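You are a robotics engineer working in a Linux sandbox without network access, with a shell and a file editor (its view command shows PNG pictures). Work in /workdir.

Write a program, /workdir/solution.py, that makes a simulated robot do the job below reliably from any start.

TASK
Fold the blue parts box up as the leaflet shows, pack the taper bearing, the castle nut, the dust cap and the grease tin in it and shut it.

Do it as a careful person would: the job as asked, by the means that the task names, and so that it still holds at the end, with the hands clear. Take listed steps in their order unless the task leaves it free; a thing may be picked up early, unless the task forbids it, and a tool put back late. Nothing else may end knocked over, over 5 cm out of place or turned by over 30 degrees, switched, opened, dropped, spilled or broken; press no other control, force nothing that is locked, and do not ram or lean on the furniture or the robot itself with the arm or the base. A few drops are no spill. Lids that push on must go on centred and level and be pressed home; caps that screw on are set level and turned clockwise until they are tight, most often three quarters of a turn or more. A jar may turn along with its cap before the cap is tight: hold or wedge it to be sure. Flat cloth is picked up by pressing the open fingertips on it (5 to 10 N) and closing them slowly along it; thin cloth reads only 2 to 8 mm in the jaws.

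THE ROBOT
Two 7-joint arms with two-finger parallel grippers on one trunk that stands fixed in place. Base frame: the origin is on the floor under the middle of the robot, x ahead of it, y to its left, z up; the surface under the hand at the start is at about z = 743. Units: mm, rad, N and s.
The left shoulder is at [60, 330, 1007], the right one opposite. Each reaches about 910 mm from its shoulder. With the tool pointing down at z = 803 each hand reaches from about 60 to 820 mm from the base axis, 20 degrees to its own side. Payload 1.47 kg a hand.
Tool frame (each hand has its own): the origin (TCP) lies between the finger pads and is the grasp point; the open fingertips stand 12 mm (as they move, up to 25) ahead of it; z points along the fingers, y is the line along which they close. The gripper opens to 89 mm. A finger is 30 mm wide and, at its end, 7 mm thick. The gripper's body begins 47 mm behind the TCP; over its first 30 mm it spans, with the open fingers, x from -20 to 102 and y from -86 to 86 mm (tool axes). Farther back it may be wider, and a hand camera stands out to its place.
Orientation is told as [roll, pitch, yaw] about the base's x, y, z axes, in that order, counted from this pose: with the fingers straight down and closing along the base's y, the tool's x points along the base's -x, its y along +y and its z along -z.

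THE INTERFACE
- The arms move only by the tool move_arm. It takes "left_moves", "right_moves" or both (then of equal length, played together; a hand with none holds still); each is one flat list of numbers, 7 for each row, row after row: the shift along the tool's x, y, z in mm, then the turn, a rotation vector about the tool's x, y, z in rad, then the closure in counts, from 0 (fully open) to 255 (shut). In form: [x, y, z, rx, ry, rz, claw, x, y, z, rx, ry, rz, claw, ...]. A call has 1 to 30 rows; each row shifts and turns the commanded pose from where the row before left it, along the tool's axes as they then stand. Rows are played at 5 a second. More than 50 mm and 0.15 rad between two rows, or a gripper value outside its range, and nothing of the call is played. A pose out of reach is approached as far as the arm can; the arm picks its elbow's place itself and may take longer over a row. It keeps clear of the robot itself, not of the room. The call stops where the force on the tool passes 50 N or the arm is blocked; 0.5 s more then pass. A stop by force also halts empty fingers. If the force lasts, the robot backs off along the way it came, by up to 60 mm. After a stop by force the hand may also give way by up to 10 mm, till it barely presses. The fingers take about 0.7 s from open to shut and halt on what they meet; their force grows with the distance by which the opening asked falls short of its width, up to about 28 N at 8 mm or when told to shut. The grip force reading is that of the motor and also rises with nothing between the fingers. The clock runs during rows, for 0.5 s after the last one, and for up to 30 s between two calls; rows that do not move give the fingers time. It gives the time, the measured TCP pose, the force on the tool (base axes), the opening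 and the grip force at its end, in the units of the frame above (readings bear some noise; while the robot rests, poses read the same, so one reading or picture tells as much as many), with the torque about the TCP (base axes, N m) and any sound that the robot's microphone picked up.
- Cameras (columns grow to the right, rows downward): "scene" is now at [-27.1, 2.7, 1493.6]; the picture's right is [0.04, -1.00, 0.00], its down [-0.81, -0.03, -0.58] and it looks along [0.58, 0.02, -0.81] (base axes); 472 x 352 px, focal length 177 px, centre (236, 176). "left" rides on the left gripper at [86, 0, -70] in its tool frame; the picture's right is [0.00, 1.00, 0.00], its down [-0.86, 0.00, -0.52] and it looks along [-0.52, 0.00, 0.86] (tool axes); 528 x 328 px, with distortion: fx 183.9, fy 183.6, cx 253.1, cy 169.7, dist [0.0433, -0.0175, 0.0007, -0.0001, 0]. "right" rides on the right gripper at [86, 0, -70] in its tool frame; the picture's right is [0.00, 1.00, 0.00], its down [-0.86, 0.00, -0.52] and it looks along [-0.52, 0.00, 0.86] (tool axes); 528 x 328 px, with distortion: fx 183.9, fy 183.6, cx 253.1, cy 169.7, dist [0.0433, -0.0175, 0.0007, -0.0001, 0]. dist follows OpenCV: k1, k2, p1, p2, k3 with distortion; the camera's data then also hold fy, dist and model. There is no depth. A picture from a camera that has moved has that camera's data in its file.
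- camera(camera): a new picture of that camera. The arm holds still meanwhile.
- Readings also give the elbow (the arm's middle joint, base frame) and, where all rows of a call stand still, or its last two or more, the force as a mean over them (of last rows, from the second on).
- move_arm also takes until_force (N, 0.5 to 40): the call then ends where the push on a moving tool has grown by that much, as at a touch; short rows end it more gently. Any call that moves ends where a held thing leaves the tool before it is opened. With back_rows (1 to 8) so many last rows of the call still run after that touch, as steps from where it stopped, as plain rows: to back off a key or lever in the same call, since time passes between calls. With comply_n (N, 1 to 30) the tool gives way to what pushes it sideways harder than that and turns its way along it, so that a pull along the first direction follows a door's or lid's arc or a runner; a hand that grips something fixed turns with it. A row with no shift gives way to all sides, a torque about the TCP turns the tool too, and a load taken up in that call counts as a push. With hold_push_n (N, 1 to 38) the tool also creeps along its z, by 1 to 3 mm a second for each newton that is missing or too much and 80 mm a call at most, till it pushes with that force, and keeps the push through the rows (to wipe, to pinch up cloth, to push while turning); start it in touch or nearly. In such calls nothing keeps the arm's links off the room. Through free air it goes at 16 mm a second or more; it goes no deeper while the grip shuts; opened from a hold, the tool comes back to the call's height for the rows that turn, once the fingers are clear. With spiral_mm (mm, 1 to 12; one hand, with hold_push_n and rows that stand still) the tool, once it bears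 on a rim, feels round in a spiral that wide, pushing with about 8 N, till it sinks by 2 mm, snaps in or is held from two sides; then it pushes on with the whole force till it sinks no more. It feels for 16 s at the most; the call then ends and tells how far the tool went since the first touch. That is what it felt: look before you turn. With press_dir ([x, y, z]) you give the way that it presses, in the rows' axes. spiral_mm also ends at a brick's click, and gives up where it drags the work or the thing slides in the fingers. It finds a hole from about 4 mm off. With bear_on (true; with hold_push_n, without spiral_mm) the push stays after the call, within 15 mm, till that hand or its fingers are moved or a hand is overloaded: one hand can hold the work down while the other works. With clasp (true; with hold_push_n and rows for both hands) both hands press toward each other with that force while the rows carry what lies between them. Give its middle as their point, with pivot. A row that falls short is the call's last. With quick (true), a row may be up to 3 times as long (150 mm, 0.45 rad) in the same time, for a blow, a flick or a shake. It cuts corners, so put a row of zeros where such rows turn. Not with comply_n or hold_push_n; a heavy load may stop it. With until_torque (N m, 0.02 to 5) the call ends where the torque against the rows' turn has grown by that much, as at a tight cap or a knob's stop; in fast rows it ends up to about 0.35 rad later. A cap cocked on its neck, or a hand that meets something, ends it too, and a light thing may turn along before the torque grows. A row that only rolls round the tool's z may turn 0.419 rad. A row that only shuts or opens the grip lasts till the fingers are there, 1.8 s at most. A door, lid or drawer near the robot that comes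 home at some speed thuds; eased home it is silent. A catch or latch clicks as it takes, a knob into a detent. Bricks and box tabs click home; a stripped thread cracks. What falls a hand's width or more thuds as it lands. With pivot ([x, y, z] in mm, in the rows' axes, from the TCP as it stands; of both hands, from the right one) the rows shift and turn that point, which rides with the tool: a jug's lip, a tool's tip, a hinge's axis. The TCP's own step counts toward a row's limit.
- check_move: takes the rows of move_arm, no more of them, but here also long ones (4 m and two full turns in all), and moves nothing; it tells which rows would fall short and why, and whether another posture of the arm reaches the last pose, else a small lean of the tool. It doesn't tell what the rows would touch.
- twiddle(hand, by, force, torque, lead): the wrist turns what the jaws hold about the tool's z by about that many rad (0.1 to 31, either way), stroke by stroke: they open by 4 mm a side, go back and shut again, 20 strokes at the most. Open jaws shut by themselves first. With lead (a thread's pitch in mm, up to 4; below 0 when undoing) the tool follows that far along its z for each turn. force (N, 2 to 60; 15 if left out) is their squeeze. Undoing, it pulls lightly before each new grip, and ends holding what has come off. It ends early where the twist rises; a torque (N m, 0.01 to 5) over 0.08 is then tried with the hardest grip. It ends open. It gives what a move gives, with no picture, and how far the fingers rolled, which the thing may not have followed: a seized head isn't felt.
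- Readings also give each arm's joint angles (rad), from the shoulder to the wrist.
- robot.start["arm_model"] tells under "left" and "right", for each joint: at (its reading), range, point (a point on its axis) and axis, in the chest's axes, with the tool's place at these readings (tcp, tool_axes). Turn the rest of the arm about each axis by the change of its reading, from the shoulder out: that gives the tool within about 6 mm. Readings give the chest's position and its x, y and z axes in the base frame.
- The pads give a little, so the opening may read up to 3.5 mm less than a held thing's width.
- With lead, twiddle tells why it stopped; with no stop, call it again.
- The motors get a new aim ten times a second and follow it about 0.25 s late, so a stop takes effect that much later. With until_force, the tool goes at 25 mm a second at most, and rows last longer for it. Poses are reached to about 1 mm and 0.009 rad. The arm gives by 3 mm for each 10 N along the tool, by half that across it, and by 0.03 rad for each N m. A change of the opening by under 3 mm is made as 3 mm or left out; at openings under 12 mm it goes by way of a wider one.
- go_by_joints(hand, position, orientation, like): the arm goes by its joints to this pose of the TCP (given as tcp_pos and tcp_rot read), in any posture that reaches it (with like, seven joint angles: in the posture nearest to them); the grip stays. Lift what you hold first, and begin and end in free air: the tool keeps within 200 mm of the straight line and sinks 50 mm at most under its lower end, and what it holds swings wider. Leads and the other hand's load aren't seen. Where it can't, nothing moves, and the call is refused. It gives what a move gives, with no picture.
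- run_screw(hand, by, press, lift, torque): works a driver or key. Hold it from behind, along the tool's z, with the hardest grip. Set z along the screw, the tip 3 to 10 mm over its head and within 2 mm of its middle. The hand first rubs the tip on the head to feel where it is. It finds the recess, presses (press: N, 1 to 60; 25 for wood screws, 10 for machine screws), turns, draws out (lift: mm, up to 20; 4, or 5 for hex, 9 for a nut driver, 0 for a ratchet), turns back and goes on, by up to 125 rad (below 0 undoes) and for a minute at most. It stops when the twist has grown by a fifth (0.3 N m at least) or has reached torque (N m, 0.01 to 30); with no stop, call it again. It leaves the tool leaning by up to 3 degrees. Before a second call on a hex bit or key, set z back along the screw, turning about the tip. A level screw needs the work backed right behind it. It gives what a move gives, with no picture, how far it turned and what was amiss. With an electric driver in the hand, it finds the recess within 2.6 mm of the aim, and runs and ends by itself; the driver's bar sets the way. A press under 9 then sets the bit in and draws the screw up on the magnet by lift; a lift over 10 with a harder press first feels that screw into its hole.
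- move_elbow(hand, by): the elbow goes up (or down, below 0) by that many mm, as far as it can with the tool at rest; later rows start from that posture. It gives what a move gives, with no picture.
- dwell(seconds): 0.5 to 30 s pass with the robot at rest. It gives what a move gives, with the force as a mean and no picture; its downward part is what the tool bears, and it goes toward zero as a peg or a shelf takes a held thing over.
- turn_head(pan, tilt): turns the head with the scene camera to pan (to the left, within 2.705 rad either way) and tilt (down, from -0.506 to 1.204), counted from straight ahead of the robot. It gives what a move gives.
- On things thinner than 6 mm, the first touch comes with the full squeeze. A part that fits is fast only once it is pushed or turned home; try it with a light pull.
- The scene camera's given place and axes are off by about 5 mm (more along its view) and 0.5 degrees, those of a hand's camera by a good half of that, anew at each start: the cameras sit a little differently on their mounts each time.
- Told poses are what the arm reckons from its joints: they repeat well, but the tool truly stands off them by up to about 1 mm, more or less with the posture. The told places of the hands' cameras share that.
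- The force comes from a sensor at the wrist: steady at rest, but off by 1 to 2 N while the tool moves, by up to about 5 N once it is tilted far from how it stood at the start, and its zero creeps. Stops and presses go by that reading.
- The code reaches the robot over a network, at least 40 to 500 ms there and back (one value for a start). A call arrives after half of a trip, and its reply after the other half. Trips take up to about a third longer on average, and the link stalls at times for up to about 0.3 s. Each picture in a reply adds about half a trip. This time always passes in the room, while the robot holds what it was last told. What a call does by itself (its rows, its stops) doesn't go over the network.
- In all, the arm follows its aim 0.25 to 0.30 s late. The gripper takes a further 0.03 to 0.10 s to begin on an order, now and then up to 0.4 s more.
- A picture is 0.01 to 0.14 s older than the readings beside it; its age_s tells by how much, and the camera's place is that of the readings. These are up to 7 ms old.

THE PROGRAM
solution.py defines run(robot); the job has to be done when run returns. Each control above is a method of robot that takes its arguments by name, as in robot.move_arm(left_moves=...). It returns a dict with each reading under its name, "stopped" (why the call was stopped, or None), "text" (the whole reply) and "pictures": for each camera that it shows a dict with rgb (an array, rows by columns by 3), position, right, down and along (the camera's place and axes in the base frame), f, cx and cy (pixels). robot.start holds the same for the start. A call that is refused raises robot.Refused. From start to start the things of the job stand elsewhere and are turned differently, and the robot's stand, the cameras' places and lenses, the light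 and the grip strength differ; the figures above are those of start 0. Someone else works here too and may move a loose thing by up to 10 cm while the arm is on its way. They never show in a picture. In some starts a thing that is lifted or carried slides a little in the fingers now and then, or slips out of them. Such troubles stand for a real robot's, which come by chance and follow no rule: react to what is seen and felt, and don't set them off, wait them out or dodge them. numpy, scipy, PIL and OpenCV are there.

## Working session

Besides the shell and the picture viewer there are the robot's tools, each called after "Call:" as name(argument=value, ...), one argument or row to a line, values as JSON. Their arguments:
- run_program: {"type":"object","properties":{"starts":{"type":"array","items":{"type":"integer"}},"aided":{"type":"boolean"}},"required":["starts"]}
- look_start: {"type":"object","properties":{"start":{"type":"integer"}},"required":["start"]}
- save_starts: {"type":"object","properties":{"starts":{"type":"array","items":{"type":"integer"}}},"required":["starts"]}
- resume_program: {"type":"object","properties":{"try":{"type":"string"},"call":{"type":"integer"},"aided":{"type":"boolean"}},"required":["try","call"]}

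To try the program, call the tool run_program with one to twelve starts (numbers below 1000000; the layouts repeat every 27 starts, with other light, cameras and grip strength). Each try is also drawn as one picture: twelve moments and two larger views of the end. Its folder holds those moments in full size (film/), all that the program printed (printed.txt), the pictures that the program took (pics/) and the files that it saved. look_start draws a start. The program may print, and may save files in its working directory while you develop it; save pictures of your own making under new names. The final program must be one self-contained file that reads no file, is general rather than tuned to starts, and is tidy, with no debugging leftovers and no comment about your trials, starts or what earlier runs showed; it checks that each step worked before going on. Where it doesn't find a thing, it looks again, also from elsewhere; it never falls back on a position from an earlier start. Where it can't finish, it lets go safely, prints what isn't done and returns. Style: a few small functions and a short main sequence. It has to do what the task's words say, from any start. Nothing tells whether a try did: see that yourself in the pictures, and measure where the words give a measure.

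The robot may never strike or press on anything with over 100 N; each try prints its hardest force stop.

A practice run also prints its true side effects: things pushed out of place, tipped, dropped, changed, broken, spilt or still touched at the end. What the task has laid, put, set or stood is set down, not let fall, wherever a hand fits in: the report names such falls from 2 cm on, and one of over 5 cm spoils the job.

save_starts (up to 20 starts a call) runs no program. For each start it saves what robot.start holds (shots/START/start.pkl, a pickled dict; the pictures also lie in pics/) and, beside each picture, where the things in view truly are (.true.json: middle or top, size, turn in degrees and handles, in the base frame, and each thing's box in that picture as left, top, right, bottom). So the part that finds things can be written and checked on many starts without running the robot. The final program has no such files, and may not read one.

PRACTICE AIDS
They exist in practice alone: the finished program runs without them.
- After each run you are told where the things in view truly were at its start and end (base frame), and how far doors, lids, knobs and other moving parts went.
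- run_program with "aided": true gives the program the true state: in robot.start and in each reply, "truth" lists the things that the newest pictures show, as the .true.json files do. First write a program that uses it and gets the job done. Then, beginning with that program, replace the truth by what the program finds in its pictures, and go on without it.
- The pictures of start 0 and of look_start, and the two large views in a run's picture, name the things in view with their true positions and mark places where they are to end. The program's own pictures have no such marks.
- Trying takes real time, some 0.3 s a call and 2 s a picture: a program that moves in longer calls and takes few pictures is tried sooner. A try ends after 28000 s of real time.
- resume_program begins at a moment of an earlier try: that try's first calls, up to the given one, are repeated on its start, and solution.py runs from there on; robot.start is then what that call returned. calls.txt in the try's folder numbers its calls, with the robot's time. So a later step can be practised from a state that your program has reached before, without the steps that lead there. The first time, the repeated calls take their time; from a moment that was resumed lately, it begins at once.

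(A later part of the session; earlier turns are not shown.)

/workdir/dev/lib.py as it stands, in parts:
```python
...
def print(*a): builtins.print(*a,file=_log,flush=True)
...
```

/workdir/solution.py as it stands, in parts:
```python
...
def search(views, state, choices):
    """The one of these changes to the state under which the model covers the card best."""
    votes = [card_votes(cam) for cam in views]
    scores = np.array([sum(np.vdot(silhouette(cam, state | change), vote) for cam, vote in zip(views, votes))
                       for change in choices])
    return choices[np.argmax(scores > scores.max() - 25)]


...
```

Call:
run_program(
  starts=[224,225,226],
)

```text
start 224: the program ran to its end; ended at 960 s after 465 calls; force stops 0; side effects: none; picture: runs/060_start224/film.png
truly, at the start (base frame, mm): blue parts box middle [482.0, 49.0, 743.0], turned -114.0 degrees; taper bearing middle [515.0, 237.0, 750.0], turned -57.0 degrees; blue parts box inside top [484.0, 48.0, 745.0], turned -114.0 degrees; castle nut middle [639.0, 206.0, 751.0], turned -116.0 degrees; dust cap middle [685.0, -217.0, 751.0], turned -10.0 degrees; grease tin middle [548.0, -354.0, 751.0], turned 138.0 degrees; blue parts box left front ear middle [447.0, 204.0, 743.0], turned to -0.0 degrees (shut 90.0, open 0.0); blue parts box front wall middle [397.0, 87.0, 743.0], turned to -0.0 degrees (shut 90.0, open 0.0); blue parts box wall top middle [374.0, 97.0, 743.0], turned to -0.0 degrees (shut 90.0, open 0.0); blue parts box inner wall middle [352.0, 106.0, 743.0], turned to 0.0 degrees (shut 90.0, open 0.0); blue parts box left side middle [534.0, 166.0, 743.0], turned to 0.0 degrees (shut 90.0, open 0.0); blue parts box right side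 middle [431.0, -68.0, 743.0], turned to 0.0 degrees (shut 90.0, open 0.0); blue parts box right back ear middle [515.0, -106.0, 743.0], turned to 0.0 degrees (shut 90.0, open 0.0); blue parts box left back ear middle [619.0, 128.0, 743.0], turned to 0.0 degrees (shut 90.0, open 0.0); blue parts box back wall middle [568.0, 11.0, 743.0], turned to -0.0 degrees (shut 90.0, open 0.0); blue parts box right front ear middle [343.0, -30.0, 743.0], turned to -0.0 degrees (shut 90.0, open 0.0)
truly, at the end (base frame, mm): blue parts box inside top [479.0, 2.0, 745.0], turned -92.0 degrees; blue parts box right side middle [473.0, -104.0, 765.0], turned to 90.6 degrees (shut 90.0, open 0.0); blue parts box right lid wing middle [478.0, -99.0, 768.0], turned to 93.6 degrees (shut 90.0, open 0.0); blue parts box left side middle [482.0, 108.0, 765.0], turned to 90.0 degrees (shut 90.0, open 0.0); blue parts box left lid wing middle [487.0, 103.0, 768.0], turned to 93.2 degrees (shut 90.0, open 0.0); blue parts box wall top middle [409.0, 5.0, 787.0], turned to 87.8 degrees (shut 90.0, open 0.0); blue parts box lid middle [485.0, 2.0, 785.0], turned to 94.5 degrees (shut 90.0, open 0.0); blue parts box inner wall middle [413.0, 5.0, 766.0], turned to 91.3 degrees (shut 90.0, open 0.0); blue parts box front wall middle [406.0, 5.0, 765.0], turned to 89.3 degrees (shut 90.0, open 0.0); blue parts box back wall middle [550.0, -1.0, 765.0], turned to 87.2 degrees (shut 90.0, open 0.0); leaflet middle [826.0, 380.0, 875.0], turned -91.0 degrees
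truly, parts that move: blue parts box left front ear turns from 90 (shut) to 0 (open) degrees: -0 at the start, -75.2 to 141.1 on the way, 89.5 at the end; blue parts box front wall turns from 90 (shut) to 0 (open) degrees: -0 at the start, -0 to 90.6 on the way, 89.3 at the end; blue parts box wall top turns from 90 (shut) to 0 (open) degrees: -0 at the start, -0 to 98.1 on the way, 87.8 at the end; blue parts box inner wall turns from 90 (shut) to 0 (open) degrees: 0 at the start, 0 to 109 on the way, 91.3 at the end; blue parts box left side turns from 90 (shut) to 0 (open) degrees: 0 at the start, 0 to 159.6 on the way, 90 at the end; blue parts box right side turns from 90 (shut) to 0 (open) degrees: 0 at the start, 0 to 159.4 on the way, 90.6 at the end; blue parts box right back ear turns from 90 (shut) to 0 (open) degrees: 0 at the start, -74.5 to 147.5 on the way, 89.4 at the end; blue parts box left back ear turns from 90 (shut) to 0 (open) degrees: 0 at the start, -75.1 to 143.1 on the way, 89.3 at the end
The box is folded, packed and shut.

start 225: the program ran to its end; ended at 977 s after 457 calls; force stops 0; side effects: none; picture: runs/060_start225/film.png
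truly, at the start (base frame, mm): blue parts box middle [524.0, 79.0, 735.0], turned -125.0 degrees; taper bearing middle [498.0, 340.0, 742.0], turned 8.0 degrees; blue parts box inside top [525.0, 78.0, 737.0], turned -125.0 degrees; castle nut middle [424.0, 319.0, 743.0], turned 132.0 degrees; dust cap middle [490.0, -136.0, 743.0], turned 162.0 degrees; grease tin middle [594.0, -256.0, 743.0], turned -133.0 degrees; blue parts box left front ear middle [520.0, 239.0, 735.0], turned to -0.0 degrees (shut 90.0, open 0.0); blue parts box inner wall middle [407.0, 162.0, 735.0], turned to 0.0 degrees (shut 90.0, open 0.0); blue parts box wall top middle [427.0, 148.0, 735.0], turned to -0.0 degrees (shut 90.0, open 0.0); blue parts box front wall middle [448.0, 133.0, 735.0], turned to -0.0 degrees (shut 90.0, open 0.0); blue parts box right back ear middle [525.0, -79.0, 735.0], turned to 0.0 degrees (shut 90.0, open 0.0); blue parts box left side middle [598.0, 183.0, 735.0], turned to 0.0 degrees (shut 90.0, open 0.0); blue parts box right side middle [449.0, -25.0, 735.0], turned to 0.0 degrees (shut 90.0, open 0.0); blue parts box right lid wing middle [605.0, -124.0, 735.0], turned to 0.0 degrees (shut 90.0, open 0.0); blue parts box right front ear middle [372.0, 30.0, 735.0], turned to -0.0 degrees (shut 90.0, open 0.0); blue parts box left back ear middle [673.0, 129.0, 735.0], turned to 0.0 degrees (shut 90.0, open 0.0)
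truly, at the end (base frame, mm): blue parts box right lid wing middle [469.0, -96.0, 761.0], turned to 94.8 degrees (shut 90.0, open 0.0); blue parts box right side middle [464.0, -101.0, 757.0], turned to 90.5 degrees (shut 90.0, open 0.0); blue parts box left lid wing middle [485.0, 105.0, 761.0], turned to 94.3 degrees (shut 90.0, open 0.0); blue parts box left side middle [481.0, 111.0, 757.0], turned to 90.5 degrees (shut 90.0, open 0.0); blue parts box lid middle [479.0, 4.0, 777.0], turned to 94.1 degrees (shut 90.0, open 0.0); blue parts box wall top middle [404.0, 10.0, 778.0], turned to 88.2 degrees (shut 90.0, open 0.0); blue parts box inner wall middle [408.0, 10.0, 757.0], turned to 90.8 degrees (shut 90.0, open 0.0); blue parts box front wall middle [401.0, 10.0, 757.0], turned to 89.3 degrees (shut 90.0, open 0.0); blue parts box back wall middle [545.0, -1.0, 757.0], turned to 87.1 degrees (shut 90.0, open 0.0)
truly, parts that move: blue parts box left front ear turns from 90 (shut) to 0 (open) degrees: -0 at the start, -75.1 to 143.6 on the way, 89.6 at the end; blue parts box inner wall turns from 90 (shut) to 0 (open) degrees: 0 at the start, 0 to 108.8 on the way, 90.8 at the end; blue parts box wall top turns from 90 (shut) to 0 (open) degrees: -0 at the start, -0 to 98.1 on the way, 88.2 at the end; blue parts box front wall turns from 90 (shut) to 0 (open) degrees: -0 at the start, -0 to 90.6 on the way, 89.3 at the end; blue parts box right back ear turns from 90 (shut) to 0 (open) degrees: 0 at the start, -74.2 to 149.4 on the way, 89.4 at the end; blue parts box left side turns from 90 (shut) to 0 (open) degrees: 0 at the start, 0 to 159.6 on the way, 90.5 at the end; blue parts box right side turns from 90 (shut) to 0 (open) degrees: 0 at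 the start, 0 to 159.3 on the way, 90.5 at the end; blue parts box right lid wing turns from 90 (shut) to 0 (open) degrees: 0 at the start, -1 to 162.4 on the way, 94.8 at the end
The box is folded, packed and shut.

start 226: the program ran to its end; ended at 1022 s after 490 calls; force stops 0; side effects: none; picture: runs/060_start226/film.png
truly, at the start (base frame, mm): blue parts box middle [457.0, -6.0, 739.0], turned -82.0 degrees; taper bearing middle [395.0, 199.0, 746.0], turned 149.0 degrees; blue parts box inside top [459.0, -6.0, 741.0], turned -82.0 degrees; castle nut middle [522.0, 265.0, 747.0], turned -80.0 degrees; dust cap middle [546.0, -264.0, 747.0], turned 8.0 degrees; grease tin middle [637.0, -224.0, 747.0], turned 71.0 degrees; blue parts box left lid wing middle [622.0, 138.0, 739.0], turned to 0.0 degrees (shut 90.0, open 0.0); blue parts box left back ear middle [530.0, 134.0, 739.0], turned to 0.0 degrees (shut 90.0, open 0.0); leaflet middle [861.0, 302.0, 870.0], turned -106.0 degrees; blue parts box right side middle [476.0, -133.0, 739.0], turned to 0.0 degrees (shut 90.0, open 0.0); blue parts box right front ear middle [381.0, -147.0, 739.0], turned to -0.0 degrees (shut 90.0, open 0.0); blue parts box left side middle [438.0, 121.0, 739.0], turned to 0.0 degrees (shut 90.0, open 0.0); blue parts box right back ear middle [567.0, -119.0, 739.0], turned to 0.0 degrees (shut 90.0, open 0.0); blue parts box front wall middle [365.0, -20.0, 739.0], turned to -0.0 degrees (shut 90.0, open 0.0); blue parts box wall top middle [340.0, -23.0, 739.0], turned to -0.0 degrees (shut 90.0, open 0.0); blue parts box lid middle [636.0, 20.0, 739.0], turned to 0.0 degrees (shut 90.0, open 0.0)
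truly, at the end (base frame, mm): blue parts box middle [482.0, -36.0, 739.0], turned -94.0 degrees; blue parts box inside top [484.0, -36.0, 741.0], turned -94.0 degrees; blue parts box right side middle [474.0, -142.0, 761.0], turned to 90.4 degrees (shut 90.0, open 0.0); blue parts box right lid wing middle [480.0, -137.0, 764.0], turned to 93.5 degrees (shut 90.0, open 0.0); blue parts box left side middle [490.0, 70.0, 761.0], turned to 90.0 degrees (shut 90.0, open 0.0); blue parts box left lid wing middle [495.0, 64.0, 764.0], turned to 94.2 degrees (shut 90.0, open 0.0); blue parts box wall top middle [414.0, -31.0, 782.0], turned to 88.5 degrees (shut 90.0, open 0.0); blue parts box lid middle [489.0, -37.0, 780.0], turned to 94.8 degrees (shut 90.0, open 0.0); blue parts box inner wall middle [418.0, -31.0, 761.0], turned to 90.5 degrees (shut 90.0, open 0.0); blue parts box front wall middle [411.0, -31.0, 761.0], turned to 89.3 degrees (shut 90.0, open 0.0); blue parts box back wall middle [555.0, -42.0, 761.0], turned to 87.2 degrees (shut 90.0, open 0.0); leaflet middle [861.0, 302.0, 870.0], turned -106.0 degrees
truly, parts that move: blue parts box left lid wing turns from 90 (shut) to 0 (open) degrees: 0 at the start, -0.3 to 161.9 on the way, 94.2 at the end; blue parts box left back ear turns from 90 (shut) to 0 (open) degrees: 0 at the start, -75.2 to 147.8 on the way, 89.3 at the end; blue parts box right side turns from 90 (shut) to 0 (open) degrees: 0 at the start, 0 to 159.7 on the way, 90.4 at the end; blue parts box right front ear turns from 90 (shut) to 0 (open) degrees: -0 at the start, -75.5 to 143 on the way, 89.5 at the end; blue parts box left side turns from 90 (shut) to 0 (open) degrees: 0 at the start, 0 to 159.6 on the way, 90 at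 the end; blue parts box right back ear turns from 90 (shut) to 0 (open) degrees: 0 at the start, -75.5 to 146.5 on the way, 89.4 at the end; blue parts box front wall turns from 90 (shut) to 0 (open) degrees: -0 at the start, -0 to 90.6 on the way, 89.3 at the end; blue parts box wall top turns from 90 (shut) to 0 (open) degrees: -0 at the start, -0 to 98 on the way, 88.5 at the end
The box is folded, packed and shut.
```

```bash
cd /workdir && ls runs | tail -8 && for d in runs/060_*; do cmp solution.py $d/solution.py && echo same $d; done; cat dev/t20.py; python3 dev/t20.py 060
```

```text
059_start219
059_start220
059_start221
059_start222
059_start223
060_start224
060_start225
060_start226
same runs/060_start224
same runs/060_start225
same runs/060_start226
import cv2,numpy as np,glob,sys
T=[]
for d in sorted(glob.glob(f'/workdir/runs/{sys.argv[1]}_*')):
    f=sorted(glob.glob(d+'/pics/*.png'))
    a=cv2.imread(f[-7])[75:245,165:345]; b=cv2.imread(f[-1])[140:310,165:345]
    t=cv2.resize(np.hstack([a,b]),None,fx=1.25,fy=1.25,interpolation=cv2.INTER_CUBIC)
    cv2.putText(t,d[-3:],(4,18),0,.6,(255,255,255),2); T.append(t)
cv2.imwrite('/workdir/dev/m.png',np.vstack([np.hstack(T[i:i+3]) for i in range(0,len(T),3)]))
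for d in sorted(glob.glob(f'/workdir/runs/{sys.argv[1]}_*')):
    f=[n.split('_')[-1][0].upper() for n in sorted(glob.glob(d+'/pics/*.png'))]
    c=[l.split()[3] for l in open(d+'/calls.txt')]; f=f[len(f)-c.count('camera'):]
    s=''.join(f.pop(0) if k=='camera' else '.' for k in c)
    import re
    s=re.sub(r'\.+',lambda m:str(len(m[0])),s).replace('SLR',' S'); p=s.split()
    print(d[-3:],*[x if len(x)<30 else x[:9]+'..' for x in p[3:]])
224 S4 S1L11 S1L11 S1R11 S10 S10 S6L1L1L5R.. S1L7LR5LRLR4 S1L7LR5LRLR4 S1R7LR5LRLR4 S1R7LR5LRLR5LR6LR13LR
225 S4 S1R11 S10 S10 S10 S6L1L1L5R.. S1L7LR5LRLR4 S1L7LR5LRLR4 S1R6 S1R7LR5LRLR4 S1R7LR5LRLR5LR6LR13LR
226 S4 S1R11 S1R11 S10 S10 S6L1L1L5R.. S1L7LR5LRLR4 S1L8LRL1LRLR4 S1L11 S1L7LR5LRLR4 S1R7LR5LRLR4 S1R7LR5LRLR5LR6LR13LR
```

```bash
cd /workdir && cat dev/t21.py; for d in runs/060_*; do echo == $d; ls $d; cat $d/printed.txt; done
```

```text
import glob,json,sys,re
exec(open('/workdir/solution.py').read())
Z={216:749.5,217:731.5,219:733.5,220:741.5,221:738.5}
for s,z in Z.items():
    d=f'/workdir/runs/059_start{s}'; f=sorted(glob.glob(d+'/pics/*.png')); C=[l.split() for l in open(d+'/calls.txt')]
    f=f[len(f)-sum(c[3]=='camera' for c in C):]
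    for c in C: c.append(f.pop(0) if c[3]=='camera' else None)
    print(s)
    for i,c in enumerate(C):
        if c[4] and not C[i-1][4] and i+1<len(C) and not C[i+1][4] and any(k[4] and 'scene' in k[4] for k in C[i-5:i]):
            j=json.load(open(c[4][:-3]+'json')); cam={k:np.array(v) if isinstance(v,list) else v for k,v in j.items()}
            cam.update(rgb=cv2.imread(c[4])[...,::-1].copy(),name='x'); st=defaultdict(float,z=z,x=3000,yaw=-90)
            x=-0.86*cam['down']-0.52*cam['along']; zz=-0.52*cam['down']+0.86*cam['along']; aim=cam['position']-86*x+172*zz
            P=find_parts([cam],st,distances(aim)<30,.52); n=next(k for k in range(1,40) if C[i+k][4])
            print('  call',c[0],c[4].split('/')[-1][:-4],'aim',aim[:2].round(),[p[:2].round() for p in P][:1],'dt',*[round(float(C[i+k][1])-float(C[i+k-1][1]),1) for k in range(1,n)])
== runs/060_start224
calls.txt
film
film.png
pics
printed.txt
solution.py
The box is folded, packed and shut.
== runs/060_start225
calls.txt
film
film.png
pics
printed.txt
solution.py
The box is folded, packed and shut.
== runs/060_start226
calls.txt
film
film.png
pics
printed.txt
solution.py
The box is folded, packed and shut.
```

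View /workdir/dev/m.png

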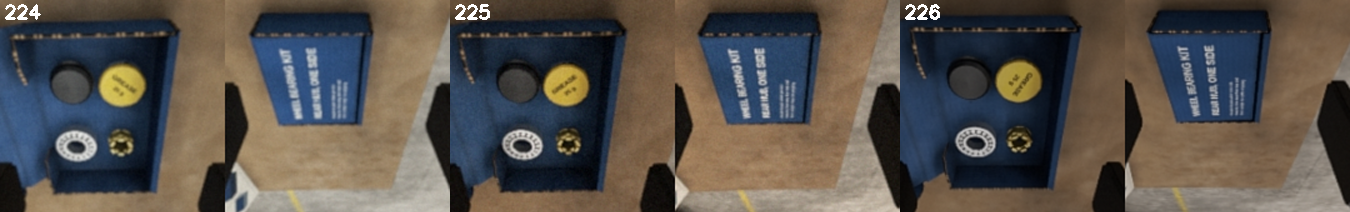

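View /workdir/runs/060_start226/film.png

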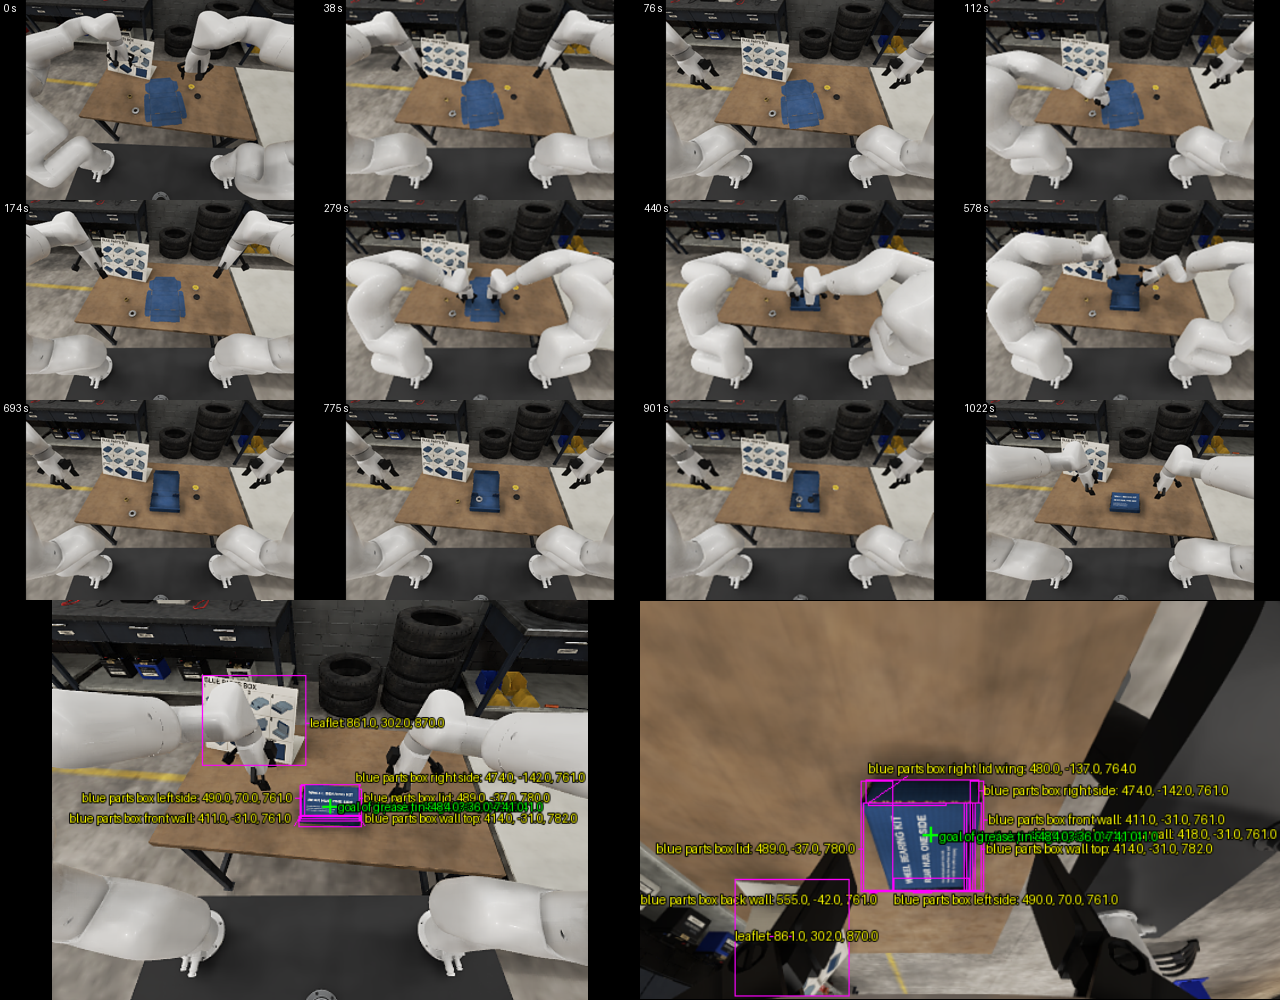

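```bash
cd /workdir && sed -e 's/^Z=.*/Z={224:741.5,225:733.5,226:737.5}/' -e 's/059_start/060_start/' dev/t21.py > dev/t22.py && python3 dev/t22.py
```

```text
224
  call 33 040_left aim [513. 235.] [array([518., 238.])] dt 1.5 2.2 1.4 1.5 1.1 2.8 2.3 1.8 3.8 0.9 0.9
  call 49 060_left aim [635. 207.] [array([640., 207.])] dt 1.5 3.1 1.4 1.4 2.3 2.9 2.5 1.8 2.9 0.8 0.9
  call 65 080_right aim [ 685. -220.] [array([ 685., -220.])] dt 2.2 2.5 1.4 1.5 1.1 2.8 2.3 0.8 0.9 1.9 2.0
  call 336 381_left aim [525. 258.] [array([523., 262.])] dt 1.5 3.1 1.3 1.5 1.5 3.2 3.1
  call 363 409_left aim [598. 313.] [array([598., 315.])] dt 1.5 3.0 1.4 1.3 2.3 2.9 3.0
  call 390 437_right aim [ 683. -251.] [array([ 684., -250.])] dt 1.4 3.3 1.4 1.5 3.8 3.2 3.2
  call 417 465_right aim [ 552. -358.] [array([ 543., -356.])] dt 2.2 3.3 1.5 1.4 2.7 3.1 3.0
225
  call 33 041_right aim [ 487. -135.] [array([ 488., -135.])] dt 1.5 2.4 1.4 1.5 1.9 3.2 2.3 0.9 1.0 1.9 2.4
  call 317 363_left aim [500. 340.] [array([496., 338.])] dt 1.5 3.3 1.5 1.5 2.3 3.0 3.2
  call 344 391_left aim [423. 318.] [array([425., 316.])] dt 1.6 3.1 1.4 1.4 2.4 3.0 3.1
  call 371 419_right aim [ 489. -248.] [array([ 488., -246.])] dt 1.5 3.4 1.7 0.9 3.1 2.1
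  call 382 430_right aim [ 506. -318.] [array([ 506., -313.])] dt 1.7 3.4 1.4 1.3 2.3 3.1 3.3
  call 409 458_right aim [ 600. -257.] [array([ 588., -254.])] dt 1.6 3.1 1.4 1.7 2.3 3.0 3.1
226
  call 33 041_right aim [ 547. -265.] [array([ 548., -262.])] dt 1.8 2.4 1.5 2.1 1.2 3.1 2.3 1.0 0.9 1.9 2.1
  call 49 061_right aim [ 645. -224.] [array([ 635., -221.])] dt 2.4 2.3 1.4 1.6 1.5 2.9 2.4 0.9 0.9 1.9 2.2
  call 320 366_left aim [395. 199.] [array([393., 199.])] dt 1.6 3.3 1.5 1.5 2.0 3.2 3.1
  call 347 394_left aim [520. 265.] [array([520., 264.])] dt 1.5 3.2 1.5 1.5 2.0 3.1 1.3 3.2
  call 372 419_left aim [502. 174.] [array([502., 172.])] dt 1.5 4.1 1.5 1.5 1.3 3.0 2.5 1.9 2.9 1.0 0.9
  call 388 435_left aim [502. 213.] [array([501., 211.])] dt 1.5 4.1 1.5 1.3 1.6 3.0 3.1
  call 415 463_right aim [ 545. -288.] [array([ 547., -285.])] dt 1.6 3.1 1.5 1.3 1.9 3.2 3.1
  call 442 491_right aim [ 644. -293.] [array([ 636., -291.])] dt 1.6 3.3 1.4 1.3 2.9 3.2 3.1
```

```bash
cd /workdir && grep -n "^def " solution.py | sed -n 1,200p | grep -n -i -E "pick|grasp|take|put_in|park|carry|pack"; python3 - <<'E'
import re
s=open('/workdir/solution.py').read()
for n in re.findall(r'^def (\w+)',s,re.M):
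    if re.search('pick|put_in|pack',n):
        print(re.search(r'^def '+n+r'\(.*?(?=^def |\Z)',s,re.M|re.S)[0])
import cv2,numpy as np,glob
def g(st,n):
    f=glob.glob(f'/workdir/runs/060_start{st}/pics/{n}_*.png')[0]; a=cv2.resize(cv2.imread(f),(528,328)); cv2.putText(a,f'{st} '+f.split('/')[-1],(4,18),0,.6,(0,255,255),2); return a
print([f.split('/')[-1] for f in sorted(glob.glob('/workdir/runs/060_start226/pics/*.png')) if 385<int(f.split('/')[-1][:3])<440])
print([f.split('/')[-1] for f in sorted(glob.glob('/workdir/runs/060_start225/pics/*.png')) if 410<int(f.split('/')[-1][:3])<440])
L=[f.split('/')[-1][:3] for f in sorted(glob.glob('/workdir/runs/060_start226/pics/*left.png')) if 394<int(f.split('/')[-1][:3])<419]
S=[f.split('/')[-1][:3] for f in sorted(glob.glob('/workdir/runs/060_start225/pics/*scene.png')) if 419<int(f.split('/')[-1][:3])<430]
cv2.imwrite('/workdir/dev/m2.png',np.vstack([np.hstack([g(225,419),g(225,S[0]),g(225,430)]),np.hstack([g(226,394),g(226,L[0]),g(226,419)])]))
E
```

```text
57:696:def plan_grasp(bot, part, others):
58:717:def pick_up(bot, part, others):
63:758:def carry(bot, side, goal, axes, others):
64:770:def park(bot, side, others, taken):
70:847:def clear_away(bot, taken):
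81:1019:def take_wall(bot, side, u=62, lean=0):
98:1226:def put_in(bot, side, place, others):
99:1246:def take_from_wall(bot, side):
100:1264:def pack(bot):
def pick_up(bot, part, others):
    """Takes a part after a close look and lifts it a little; returns the hand, or None if it missed."""
    side, grasp = plan_grasp(bot, part, others)
    at = bot.from_base(grasp)
    back, unwound = -at.axes[:, 2], tool(away(side, part) - bot.state["yaw"])
    bot.go(side, At(bot.aim(side).tip, unwound), At(at.tip + 170 * back, at.axes, OPEN), At(at.tip + 90 * back))
    seen = find_parts(bot.pictures(HAND[side]), bot.state, distances(part) < 30, least=0.52)
    if not seen:
        return None
    slant = back * (-1, -1, 0)      # a leaning finger grips with its lower corner
    tip = bot.local(seen[0]) + 15 * slant + (5 + 11 * np.linalg.norm(slant)) * W
    if folded(bot) and abs(tip[1]) < 90:
        tip[0] = side * max(side * tip[0], HALF_U + 21)     # keeps the fingers off the side wall
    bot.go(side, At(tip + (32 + 16 * folded(bot)) * W, gap=76, step=20))
    if bot.touch(side, tip, 5, 4) and bot.tip(side)[2] > tip[2] + 4:
        return None
    bot.grip(side)
    bot.go(side, At(tip + 27 * W, step=9))
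    return side if holds_part(bot, side) else None



def put_in(bot, side, place, others):
    """Carries the held part low to a side wall, feels how it hangs, lifts it over and feels for the floor."""
    (R, t), axes = box_frame(bot.state), bot.aim(side).axes
    ahead = turn(W, AHEAD - np.degrees(np.arctan2(axes[1, 0], axes[0, 0]))) @ axes
    beside, inside = 180 * side * U, vec(85 * side, 0.3 * place[1], 0)
    carry(bot, side, R @ beside + t, ahead, others)
    hang = lower_part(bot, side) if holds_part(bot, side) else bot.tip(side)[2]
    bot.go(side, *[At(point + (hang + OVER_WALL) * W, step=20) for point in (beside, beside, inside, place)])
    held = holds_part(bot, side)
    if held:
        look(bot)
        for shift, lift in ((0, 0), (-5, 8), (5, 8), (-9, 8), (0, 8)):
            bot.go(side, At(place + vec(0, shift, bot.aim(side).tip[2] + lift)))
            if lower_part(bot, side) < hang + 11:
                break
        release_part(bot, side)
    bot.go(side, At(vec(130 * side, -20, 130)))
    return held



def pack(bot):
    """Packs the parts in turn. One that lies close to the box, or needs a leaning hand, is parked first."""
    places, loose = PLACES, len(PARTS)
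    for _ in range(24):
        part, *others = loose_parts(bot, loose)
        side = pick_up(bot, part, others)
        if side and (side * bot.tip(side)[0] < 215 or bot.aim(side).axes[2, 2] > -0.98):
            park(bot, side, others, covered(LANE, bot.state))
        elif side:
            held = put_in(bot, side, max(places, key=lambda place: side * place[0], default=SPARE_PLACE), others)
            if not held and take_from_wall(bot, side):
                park(bot, side, others, covered(LANE, bot.state))
            before, places = places, free_places(bot)
            loose -= len(places) < len(before) if before else held
        if not loose:
            return
    raise Failed("could not get all the parts into the box")



['390_scene.png', '391_left.png', '392_right.png', '394_left.png', '403_left.png', '404_right.png', '405_left.png', '407_left.png', '408_right.png', '409_left.png', '410_right.png', '415_scene.png', '416_left.png', '417_right.png', '419_left.png', '431_scene.png', '432_left.png', '433_right.png', '435_left.png']
['415_scene.png', '416_left.png', '417_right.png', '419_right.png', '426_scene.png', '427_left.png', '428_right.png', '430_right.png', '438_left.png', '439_right.png']
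```

View /workdir/dev/m2.png

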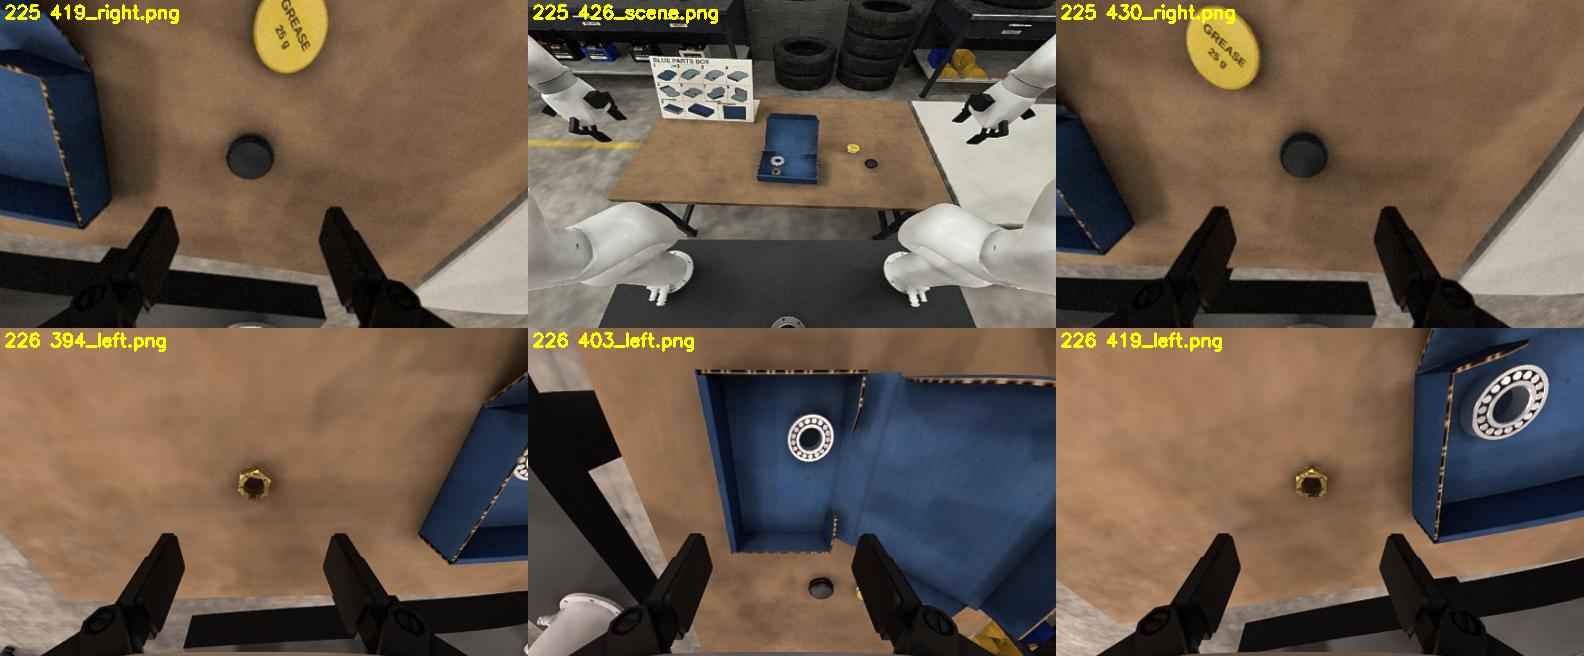

